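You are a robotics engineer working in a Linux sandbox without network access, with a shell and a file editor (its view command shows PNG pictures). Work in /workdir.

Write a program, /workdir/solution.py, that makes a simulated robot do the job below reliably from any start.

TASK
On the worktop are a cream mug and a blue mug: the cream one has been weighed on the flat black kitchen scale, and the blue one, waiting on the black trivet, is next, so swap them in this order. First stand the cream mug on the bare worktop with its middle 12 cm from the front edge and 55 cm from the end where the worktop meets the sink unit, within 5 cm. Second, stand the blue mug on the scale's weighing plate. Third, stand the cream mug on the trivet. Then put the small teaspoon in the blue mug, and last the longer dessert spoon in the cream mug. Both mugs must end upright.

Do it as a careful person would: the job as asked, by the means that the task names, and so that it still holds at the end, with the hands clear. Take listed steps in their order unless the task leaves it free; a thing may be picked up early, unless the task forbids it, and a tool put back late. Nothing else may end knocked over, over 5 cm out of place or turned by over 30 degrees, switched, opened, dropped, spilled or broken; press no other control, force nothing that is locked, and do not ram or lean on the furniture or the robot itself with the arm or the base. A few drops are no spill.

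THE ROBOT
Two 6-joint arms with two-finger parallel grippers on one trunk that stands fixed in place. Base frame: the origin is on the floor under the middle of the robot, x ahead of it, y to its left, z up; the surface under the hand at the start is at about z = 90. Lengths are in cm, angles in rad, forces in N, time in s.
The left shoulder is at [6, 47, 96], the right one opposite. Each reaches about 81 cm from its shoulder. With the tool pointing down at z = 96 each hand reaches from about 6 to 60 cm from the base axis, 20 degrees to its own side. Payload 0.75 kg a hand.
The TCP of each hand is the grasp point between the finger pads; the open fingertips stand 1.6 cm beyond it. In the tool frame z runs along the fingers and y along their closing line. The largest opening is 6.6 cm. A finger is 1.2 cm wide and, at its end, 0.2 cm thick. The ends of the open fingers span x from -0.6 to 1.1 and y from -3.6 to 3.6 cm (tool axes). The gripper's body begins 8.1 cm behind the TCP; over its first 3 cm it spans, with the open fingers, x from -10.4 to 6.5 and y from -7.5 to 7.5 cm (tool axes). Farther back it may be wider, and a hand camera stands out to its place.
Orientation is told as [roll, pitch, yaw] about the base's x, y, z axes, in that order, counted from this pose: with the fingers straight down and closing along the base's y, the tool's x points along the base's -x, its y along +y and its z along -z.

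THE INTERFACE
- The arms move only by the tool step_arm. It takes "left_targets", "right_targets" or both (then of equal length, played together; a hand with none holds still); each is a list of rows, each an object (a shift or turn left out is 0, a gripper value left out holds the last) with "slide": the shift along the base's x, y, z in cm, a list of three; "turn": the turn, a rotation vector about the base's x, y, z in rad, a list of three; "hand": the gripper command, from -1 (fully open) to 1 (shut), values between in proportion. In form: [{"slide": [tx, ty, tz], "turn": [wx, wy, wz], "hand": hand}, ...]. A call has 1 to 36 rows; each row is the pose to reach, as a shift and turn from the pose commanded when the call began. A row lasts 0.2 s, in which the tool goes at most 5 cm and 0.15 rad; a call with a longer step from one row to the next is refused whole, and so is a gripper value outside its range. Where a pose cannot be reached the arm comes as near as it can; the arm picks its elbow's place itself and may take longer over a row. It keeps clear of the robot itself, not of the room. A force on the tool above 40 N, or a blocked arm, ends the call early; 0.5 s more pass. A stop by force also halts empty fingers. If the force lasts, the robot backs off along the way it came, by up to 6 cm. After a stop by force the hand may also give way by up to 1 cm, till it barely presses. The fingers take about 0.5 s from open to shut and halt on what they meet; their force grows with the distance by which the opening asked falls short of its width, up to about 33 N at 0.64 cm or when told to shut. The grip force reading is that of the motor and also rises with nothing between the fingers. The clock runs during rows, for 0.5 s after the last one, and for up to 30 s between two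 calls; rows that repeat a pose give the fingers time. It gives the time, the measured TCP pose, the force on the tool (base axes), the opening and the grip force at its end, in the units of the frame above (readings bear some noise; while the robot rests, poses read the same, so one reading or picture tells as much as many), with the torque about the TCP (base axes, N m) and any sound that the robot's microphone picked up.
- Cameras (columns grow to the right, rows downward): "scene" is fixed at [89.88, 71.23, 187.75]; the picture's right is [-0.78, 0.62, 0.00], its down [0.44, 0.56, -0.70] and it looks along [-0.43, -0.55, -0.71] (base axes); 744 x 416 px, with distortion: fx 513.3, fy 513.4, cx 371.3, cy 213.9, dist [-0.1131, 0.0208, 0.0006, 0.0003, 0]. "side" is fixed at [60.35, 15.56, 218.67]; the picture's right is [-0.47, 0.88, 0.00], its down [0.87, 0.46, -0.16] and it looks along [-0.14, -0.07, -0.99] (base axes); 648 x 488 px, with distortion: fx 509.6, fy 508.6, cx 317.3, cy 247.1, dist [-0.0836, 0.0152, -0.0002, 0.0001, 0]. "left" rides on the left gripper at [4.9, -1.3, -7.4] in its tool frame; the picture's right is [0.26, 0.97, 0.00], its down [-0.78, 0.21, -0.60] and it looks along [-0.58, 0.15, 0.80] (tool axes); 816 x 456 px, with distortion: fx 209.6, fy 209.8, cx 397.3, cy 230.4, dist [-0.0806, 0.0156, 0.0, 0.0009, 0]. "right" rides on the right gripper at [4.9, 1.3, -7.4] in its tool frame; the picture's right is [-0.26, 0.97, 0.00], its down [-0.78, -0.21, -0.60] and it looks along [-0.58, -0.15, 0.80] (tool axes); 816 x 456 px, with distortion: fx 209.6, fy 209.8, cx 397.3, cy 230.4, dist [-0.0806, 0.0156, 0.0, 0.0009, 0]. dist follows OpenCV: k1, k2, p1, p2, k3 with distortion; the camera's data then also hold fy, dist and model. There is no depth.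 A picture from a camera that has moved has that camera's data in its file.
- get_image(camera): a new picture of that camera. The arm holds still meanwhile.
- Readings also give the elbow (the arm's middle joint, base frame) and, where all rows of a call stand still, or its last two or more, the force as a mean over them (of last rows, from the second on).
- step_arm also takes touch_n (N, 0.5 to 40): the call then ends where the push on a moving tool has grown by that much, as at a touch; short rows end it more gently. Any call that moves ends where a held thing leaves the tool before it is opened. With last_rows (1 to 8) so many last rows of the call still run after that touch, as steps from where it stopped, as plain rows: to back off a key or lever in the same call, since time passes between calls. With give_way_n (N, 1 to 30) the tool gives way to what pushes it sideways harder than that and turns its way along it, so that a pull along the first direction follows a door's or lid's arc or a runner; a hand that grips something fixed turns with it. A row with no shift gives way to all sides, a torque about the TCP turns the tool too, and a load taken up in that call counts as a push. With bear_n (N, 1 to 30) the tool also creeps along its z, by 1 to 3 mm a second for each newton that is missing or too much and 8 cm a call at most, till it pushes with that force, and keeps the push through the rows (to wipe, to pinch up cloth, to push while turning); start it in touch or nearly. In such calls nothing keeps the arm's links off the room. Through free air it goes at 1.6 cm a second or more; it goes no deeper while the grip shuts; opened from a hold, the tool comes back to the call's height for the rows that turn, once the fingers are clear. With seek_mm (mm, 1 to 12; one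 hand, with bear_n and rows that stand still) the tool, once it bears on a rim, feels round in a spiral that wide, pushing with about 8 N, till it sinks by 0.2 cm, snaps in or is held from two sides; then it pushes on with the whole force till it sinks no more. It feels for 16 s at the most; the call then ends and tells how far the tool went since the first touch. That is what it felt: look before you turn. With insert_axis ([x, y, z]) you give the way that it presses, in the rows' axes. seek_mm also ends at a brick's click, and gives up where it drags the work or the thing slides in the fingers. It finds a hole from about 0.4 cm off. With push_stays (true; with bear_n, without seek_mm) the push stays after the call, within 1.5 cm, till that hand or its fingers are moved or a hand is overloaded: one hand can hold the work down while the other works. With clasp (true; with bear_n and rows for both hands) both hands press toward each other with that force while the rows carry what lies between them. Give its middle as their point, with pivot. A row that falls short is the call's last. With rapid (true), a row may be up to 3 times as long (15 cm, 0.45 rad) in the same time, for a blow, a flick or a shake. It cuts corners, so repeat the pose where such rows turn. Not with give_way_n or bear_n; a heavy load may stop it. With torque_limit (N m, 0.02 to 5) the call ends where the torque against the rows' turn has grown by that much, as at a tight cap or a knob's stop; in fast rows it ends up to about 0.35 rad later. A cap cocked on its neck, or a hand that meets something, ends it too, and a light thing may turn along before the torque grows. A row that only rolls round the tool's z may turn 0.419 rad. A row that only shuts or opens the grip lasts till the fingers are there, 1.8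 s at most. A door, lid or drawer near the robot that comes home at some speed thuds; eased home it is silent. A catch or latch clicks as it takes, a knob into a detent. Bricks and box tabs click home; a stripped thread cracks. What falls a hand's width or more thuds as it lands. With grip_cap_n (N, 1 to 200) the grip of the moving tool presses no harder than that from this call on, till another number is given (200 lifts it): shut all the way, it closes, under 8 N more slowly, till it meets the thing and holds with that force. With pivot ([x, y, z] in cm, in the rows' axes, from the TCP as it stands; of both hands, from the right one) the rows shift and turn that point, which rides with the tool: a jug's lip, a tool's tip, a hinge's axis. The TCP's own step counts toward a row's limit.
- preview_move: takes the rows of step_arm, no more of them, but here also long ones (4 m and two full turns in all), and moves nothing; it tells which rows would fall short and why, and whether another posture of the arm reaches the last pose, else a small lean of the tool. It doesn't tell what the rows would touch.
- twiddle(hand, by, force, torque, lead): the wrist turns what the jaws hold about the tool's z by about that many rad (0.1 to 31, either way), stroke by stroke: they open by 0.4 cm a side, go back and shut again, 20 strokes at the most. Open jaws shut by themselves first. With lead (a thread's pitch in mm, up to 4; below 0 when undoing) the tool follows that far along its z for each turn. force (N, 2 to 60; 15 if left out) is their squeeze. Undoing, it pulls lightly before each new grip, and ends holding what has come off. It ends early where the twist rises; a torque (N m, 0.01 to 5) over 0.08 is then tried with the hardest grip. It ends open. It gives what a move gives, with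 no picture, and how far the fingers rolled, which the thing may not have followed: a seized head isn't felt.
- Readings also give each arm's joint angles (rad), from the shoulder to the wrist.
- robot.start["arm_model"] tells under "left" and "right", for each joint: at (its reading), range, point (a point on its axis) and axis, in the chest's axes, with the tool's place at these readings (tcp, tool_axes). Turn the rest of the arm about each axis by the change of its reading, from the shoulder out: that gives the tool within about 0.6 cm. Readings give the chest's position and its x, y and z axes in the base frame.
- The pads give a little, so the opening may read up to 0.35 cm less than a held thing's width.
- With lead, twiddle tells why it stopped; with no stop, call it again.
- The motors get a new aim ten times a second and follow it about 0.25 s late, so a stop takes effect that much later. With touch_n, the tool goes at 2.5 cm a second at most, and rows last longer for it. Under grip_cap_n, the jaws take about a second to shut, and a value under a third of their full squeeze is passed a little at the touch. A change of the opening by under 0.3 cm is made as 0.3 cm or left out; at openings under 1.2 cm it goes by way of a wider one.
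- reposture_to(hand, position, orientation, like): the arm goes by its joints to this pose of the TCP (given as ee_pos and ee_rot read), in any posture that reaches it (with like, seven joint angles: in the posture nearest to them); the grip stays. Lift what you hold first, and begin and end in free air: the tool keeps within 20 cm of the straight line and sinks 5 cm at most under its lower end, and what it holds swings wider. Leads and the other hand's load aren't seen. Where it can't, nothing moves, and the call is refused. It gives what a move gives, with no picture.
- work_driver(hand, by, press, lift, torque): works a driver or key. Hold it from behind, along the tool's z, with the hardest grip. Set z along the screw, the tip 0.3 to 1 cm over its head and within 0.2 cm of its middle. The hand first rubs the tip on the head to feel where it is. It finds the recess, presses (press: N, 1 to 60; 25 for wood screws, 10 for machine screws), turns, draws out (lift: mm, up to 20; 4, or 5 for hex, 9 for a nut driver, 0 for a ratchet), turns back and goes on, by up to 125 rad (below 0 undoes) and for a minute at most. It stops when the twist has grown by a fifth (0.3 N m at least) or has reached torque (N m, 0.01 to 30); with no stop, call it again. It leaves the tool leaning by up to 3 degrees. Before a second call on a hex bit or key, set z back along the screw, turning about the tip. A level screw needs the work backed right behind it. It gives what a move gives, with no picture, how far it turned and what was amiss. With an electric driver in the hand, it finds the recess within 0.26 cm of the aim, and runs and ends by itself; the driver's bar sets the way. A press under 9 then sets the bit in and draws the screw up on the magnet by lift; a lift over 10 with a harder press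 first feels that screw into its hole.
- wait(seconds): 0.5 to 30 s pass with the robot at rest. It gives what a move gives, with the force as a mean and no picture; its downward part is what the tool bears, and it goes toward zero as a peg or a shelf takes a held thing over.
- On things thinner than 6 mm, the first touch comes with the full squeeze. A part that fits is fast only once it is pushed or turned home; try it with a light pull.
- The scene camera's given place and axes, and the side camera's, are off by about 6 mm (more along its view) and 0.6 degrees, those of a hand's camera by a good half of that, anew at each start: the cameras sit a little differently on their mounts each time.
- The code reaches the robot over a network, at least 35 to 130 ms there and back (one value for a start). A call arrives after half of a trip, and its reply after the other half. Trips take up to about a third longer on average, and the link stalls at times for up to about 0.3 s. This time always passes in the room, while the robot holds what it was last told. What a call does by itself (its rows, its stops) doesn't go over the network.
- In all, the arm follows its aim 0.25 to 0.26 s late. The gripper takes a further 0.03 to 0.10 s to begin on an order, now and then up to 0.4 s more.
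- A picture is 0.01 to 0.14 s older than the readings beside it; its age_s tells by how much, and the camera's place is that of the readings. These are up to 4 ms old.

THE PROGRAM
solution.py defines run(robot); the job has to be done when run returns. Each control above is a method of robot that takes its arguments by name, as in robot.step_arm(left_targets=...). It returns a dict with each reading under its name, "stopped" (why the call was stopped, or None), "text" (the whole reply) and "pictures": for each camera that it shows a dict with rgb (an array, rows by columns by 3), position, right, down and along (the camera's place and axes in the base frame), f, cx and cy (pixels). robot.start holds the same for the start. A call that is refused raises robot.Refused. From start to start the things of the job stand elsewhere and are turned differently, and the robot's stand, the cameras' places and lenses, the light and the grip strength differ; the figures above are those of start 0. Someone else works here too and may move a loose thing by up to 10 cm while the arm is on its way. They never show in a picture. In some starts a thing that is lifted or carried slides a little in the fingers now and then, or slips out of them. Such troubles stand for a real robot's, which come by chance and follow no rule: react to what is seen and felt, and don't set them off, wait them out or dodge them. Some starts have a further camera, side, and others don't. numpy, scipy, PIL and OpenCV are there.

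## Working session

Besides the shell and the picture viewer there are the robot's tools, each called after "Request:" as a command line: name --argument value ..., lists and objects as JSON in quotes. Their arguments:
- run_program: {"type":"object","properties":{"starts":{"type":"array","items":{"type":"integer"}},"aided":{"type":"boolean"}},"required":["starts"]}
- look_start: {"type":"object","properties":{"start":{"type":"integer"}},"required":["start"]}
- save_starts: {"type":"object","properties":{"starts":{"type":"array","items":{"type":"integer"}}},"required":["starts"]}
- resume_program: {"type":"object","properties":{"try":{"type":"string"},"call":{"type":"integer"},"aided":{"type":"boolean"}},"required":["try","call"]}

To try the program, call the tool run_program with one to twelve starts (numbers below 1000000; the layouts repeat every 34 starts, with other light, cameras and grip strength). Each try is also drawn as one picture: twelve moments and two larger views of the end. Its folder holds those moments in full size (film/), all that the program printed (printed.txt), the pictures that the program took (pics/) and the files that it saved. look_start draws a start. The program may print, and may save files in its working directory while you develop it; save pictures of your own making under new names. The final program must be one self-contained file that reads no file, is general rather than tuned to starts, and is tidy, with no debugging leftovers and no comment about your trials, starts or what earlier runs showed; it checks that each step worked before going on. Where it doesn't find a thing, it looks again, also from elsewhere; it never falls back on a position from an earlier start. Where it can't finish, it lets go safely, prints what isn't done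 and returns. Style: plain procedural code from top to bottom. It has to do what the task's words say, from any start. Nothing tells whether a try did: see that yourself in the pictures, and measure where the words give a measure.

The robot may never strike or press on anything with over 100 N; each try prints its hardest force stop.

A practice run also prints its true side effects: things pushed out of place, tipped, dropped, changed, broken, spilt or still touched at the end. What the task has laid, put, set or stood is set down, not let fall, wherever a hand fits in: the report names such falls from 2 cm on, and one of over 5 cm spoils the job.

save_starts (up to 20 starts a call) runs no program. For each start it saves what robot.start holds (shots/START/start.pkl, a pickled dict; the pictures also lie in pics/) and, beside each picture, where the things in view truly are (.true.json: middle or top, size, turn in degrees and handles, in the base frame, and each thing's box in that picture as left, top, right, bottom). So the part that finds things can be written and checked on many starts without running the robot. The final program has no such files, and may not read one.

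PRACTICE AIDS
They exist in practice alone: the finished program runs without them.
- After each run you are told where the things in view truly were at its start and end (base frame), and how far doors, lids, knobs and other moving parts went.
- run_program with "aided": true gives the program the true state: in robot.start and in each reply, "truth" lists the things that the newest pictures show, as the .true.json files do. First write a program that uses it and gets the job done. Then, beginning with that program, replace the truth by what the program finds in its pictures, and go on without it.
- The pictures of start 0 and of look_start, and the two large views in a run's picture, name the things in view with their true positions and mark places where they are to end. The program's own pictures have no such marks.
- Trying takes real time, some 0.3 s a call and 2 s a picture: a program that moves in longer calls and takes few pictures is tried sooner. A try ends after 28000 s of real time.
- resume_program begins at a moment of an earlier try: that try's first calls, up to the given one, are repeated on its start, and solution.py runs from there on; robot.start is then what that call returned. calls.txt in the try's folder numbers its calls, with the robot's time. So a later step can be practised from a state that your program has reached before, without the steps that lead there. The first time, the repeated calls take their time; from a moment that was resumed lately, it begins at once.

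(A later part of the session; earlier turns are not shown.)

```bash
cd /workdir && f() { grep -v "  view" runs/$1/log.txt | grep -B$3 -A$4 "STOP $2" | cut -c1-175; echo; }; f 026_start153 67 9 5; f 026_start156 108 9 5; f 026_start145 43 6 9; f 026_start153 43 3 3; awk '/put_spoon dessert/{p=1} p' runs/026_start159/log.txt | grep "   T\|shut\|shows"
```

```text
      T 64 mug (32.1, 4.0, 94.9) -95.0 3
  shut 0.53 28.0 F [10.3, 24.7, 3.7]
 -> pinch_rim right cream mug True cpu 26
 -> way_for_mug cream mug [([31.77,  5.32, 94.2 ]), ([37.31, -6.34, 94.2 ]), ([50.05, -8.41, 94.2 ])] cpu 26
      T 65 mug (29.9, 5.3, 95.3) -109.0 23
  move r #65 x1 t=100.2 [ 28.5   6.8 102.4] err [-0.02  0.18  0.3 ] [ 0.6 -0.1  0.2] lag [  0.  -5. -21.  -7.   7.   1.] w 0.42 F [-8.1, -17.4, -6.8]
      T 66 mug (35.4, -6.3, 95.4) -122.0 24
  move r #66 x1 t=103.0 [ 34.4  -4.3 102.4] err [0.26 0.14 0.47] [ 1.1 -0.5 -0.1] lag [  0. -42. -13.  -5.   3.   6.] w 0.4 F [13.0, 20.9, 3.6]
      T 67 mug (37.9, -9.4, 93.8) -120.0 72
   STOP 67 stopped in row 8 (right hand): the held thing left the tool; the commanded pose is now the measured one
  move r #67 x1 t=105.7 [ 47.6  -5.8 102.4] err [-1.54  0.37  0.37] [ 0.2 -0.2  1.7] lag [0. 0. 0. 0. 0. 0.] w 0.0 F [-2.2, -1.8, -1.2]
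  ease [-0.02  0.09  0.4 ] F [0.7, 1.4, -6.2]
  move r #70 x1 t=109.5 [ 46.   -5.4 106.3] err [-0.39 -0.34  0.26] [-0.3  0.   0.2] lag [ -0. -36. -13.  -1.   8.  -1.] w 3.19 F [0.3, 1.6, -3.7]
  move r #72 x1 t=111.7 [ 43.3  -8.3 108.8] err [ 0.16  0.2  -0.22] [-0.3  0.1 -0. ] lag [  1. -33. -10.  -4.   5.   5.] w 6.6 F [19.2, 19.2, 11.9]
 loc #75 scale ok rff [0.72] at [49.8  9.4 91.8] -1 err [0.  0.1 0. ] -1 0.1s

  move r #98 x1 t=161.6 [ 31.5   8.  104.7] err [-0.03 -0.01  0.3 ] [ 0.3 -0.   0. ] lag [ 3. -4. -2. -4. -9. -4.] w 6.61 F [2.9, 3.1, 7.3]
 loc #99 cream mug ok r [ 0.88  0.7  -0.05] at [36.4 10.3 90. ] -100 err [-0.1 -0.   0. ] 1 0.1s
  move r #103 x4 t=166.9 [ 33.2  11.8 101.7] err [-0.04  0.02 -0.07] [-0.1  0.1 -0. ] lag [  1. -56.   9.  -3.  -6.   3.] w 6.61 F [13.1, 27.8, 5.2]
 loc #104 cream mug ok r [ 0.89  0.63 -0.08] at [36.3 10.2 90. ] -95 err [-0.2 -0.1  0. ] 6 0.1s
  move r #106 x1 t=170.0 [33.1 11.7 98.7] err [ 0.05  0.05 -0.1 ] [-0.1 -0.1  0.2] lag [  1. -59.  13.   2. -15.   0.] w 3.19 F [13.1, 26.8, 3.6]
  shut 0.64 22.7 F [12.0, 23.7, 1.7]
 -> pinch_rim right cream mug True cpu 38
 -> way_for_mug cream mug [([36.29, 10.2 , 94.2 ]), ([54.97, -7.76, 94.2 ])] cpu 38
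      T 108 mug (36.9, 10.3, 93.6) -117.0 77
   STOP 108 stopped in row 5 (right hand): the held thing left the tool; the commanded pose is now the measured one
  move r #108 x1 t=173.2 [ 33.1  11.7 102.9] err [0.07 0.11 0.39] [ 0.4 -0.2 -0.2] lag [0. 0. 0. 0. 0. 0.] w 0.0 F [-4.2, -8.3, -5.0]
  ease [0.1  0.14 1.21] F [1.4, 1.3, -6.5]
  move r #111 x1 t=178.0 [ 33.2  11.8 106.8] err [-0.87 -1.94 -3.99] [-5.5  2.7 -0.3] lag [ -0. -54.  -1.   0. -13.   7.] w 3.19 F [-0.2, -0.6, -6.4]
  move r #113 x1 t=180.4 [ 31.5   8.2 109.3] err [-0.15  0.17  0.24] [0.4 0.  0.6] lag [  0. -52.   8.   2. -13.  -3.] w 6.61 F [12.1, 26.2, 10.2]
 loc #116 scale ok rff [0.74] at [54.7 10.1 91.8] -0 err [-0.1 -0.1  0. ] -0 0.1s

  shut 0.89 22.1 F [3.7, -4.6, 9.4]
 -> pinch_rim left blue mug True cpu 23
 -> way_for_mug blue mug [([50.08, -8.35, 94.2 ]), ([49.88,  9.6 , 94.2 ])] cpu 23
      T 42 mug (50.4, -9.7, 98.6) -93.0 5
  move l #42 x1 t=71.2 [ 52.7  -6.  103.1] err [ 0.24 -0.03 -0.17] [ 0.2 -0.1  0.2] lag [ -0. -16. -13.   3. -14.   2.] w 0.84 F [-23.3, 24.5, -11.0]
      T 43 mug (50.5, -9.0, 98.1) -93.0 5
   STOP 43 stopped in row 3 (left hand): the force on the tool passed its limit at 40 N (the readings are from after the stop); the commanded pose is now the measured one
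      T 44 mug (54.5, -7.7, 96.5) -93.0 0
   STOP 44 stopped in row 6 (left hand): the held thing left the tool; the commanded pose is now the measured one
  move l #44 x2 t=74.8 [ 52.   12.4 103.1] err [  1.21 -16.85   3.06] [ -2.1  -3.3 -10.4] lag [0. 0. 0. 0. 0. 0.] w 0.0 F [10.8, -9.0, 5.1]
  ease [ 0.1  -0.11  1.7 ] F [-0.6, -0.9, -8.6]
  move l #47 x1 t=78.6 [ 53.2  -4.4 109.7] err [-0.3   0.36  0.67] [-0.2 -0.  -0. ] lag [ -1. -55.  -7.  -3. -10.   5.] w 3.19 F [-2.6, 2.5, -9.0]
  move l #49 x1 t=80.8 [ 50.5  -1.5 112.2] err [ 0.22 -0.01 -0.14] [-0.1 -0.3  0.2] lag [ -2. -52.   5.   3. -10.  -5.] w 6.6 F [20.1, -20.9, 8.6]
 loc #52 scale ok lff [0.77] at [49.9  9.6 91.8] -1 err [ 0.1 -0.5  0. ] -1 0.1s
 loc #52 trivet ok lff [0.51] at [49.9 -8.8 91.8] -19 err [-0.1 -0.9  0. ] -0 0.1s
 loc #52 cream mug ok lff [0.92 0.64 0.  ] at [33.9 -5.2 90. ] -110 err [ 0.  -0.4  0. ] 1 0.3s

      T 42 mug (50.1, -10.1, 99.2) -87.0 1
  move r #42 x1 t=73.1 [ 47.3  -6.  103.4] err [-0.03  0.33  0.29] [ 0.4 -0.1 -0.1] lag [ -6. -54. -20.  11.  -4. -19.] w 0.57 F [0.3, 0.5, -13.1]
      T 43 mug (47.8, 4.2, 96.5) -84.0 0
   STOP 43 stopped in row 9 (right hand): the held thing left the tool; the commanded pose is now the measured one
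  move r #43 x1 t=75.9 [ 45.1   9.1 103.4] err [ 0.64 -2.61  0.6 ] [ 0.5 -0.5 -1.9] lag [0. 0. 0. 0. 0. 0.] w 0.0 F [-3.7, -3.5, -1.8]
  ease [0.06 0.09 1.18] F [-0.1, 0.5, -6.7]
  move r #46 x1 t=79.7 [ 45.7   6.5 107.5] err [ 0.04 -0.04  1.36] [ 1.4 -1.  -0.2] lag [  2.  -3. -12.  -2.   1.   2.] w 3.19 F [-13.8, -19.2, -9.3]

      T 127 spoon (30.9, -29.7, 90.9) -52.0 2
  shut 0.8 29.9 F [3.1, 1.9, 7.4]
      T 128 spoon (30.8, -29.7, 92.8) -52.0 13
      T 129 spoon (34.1, -29.6, 103.3) -52.0 13
      T 131 spoon (46.5, -11.8, 114.3) -142.0 82
      T 132 spoon (52.9, -6.1, 114.6) 43.0 95
      T 136 spoon (53.0, -6.3, 114.5) 38.0 95
      T 137 spoon (53.0, -6.6, 102.5) 42.0 92
      T 139 spoon (53.0, -6.5, 102.0) 42.0 92
 shows cream mug True [94.87]
```

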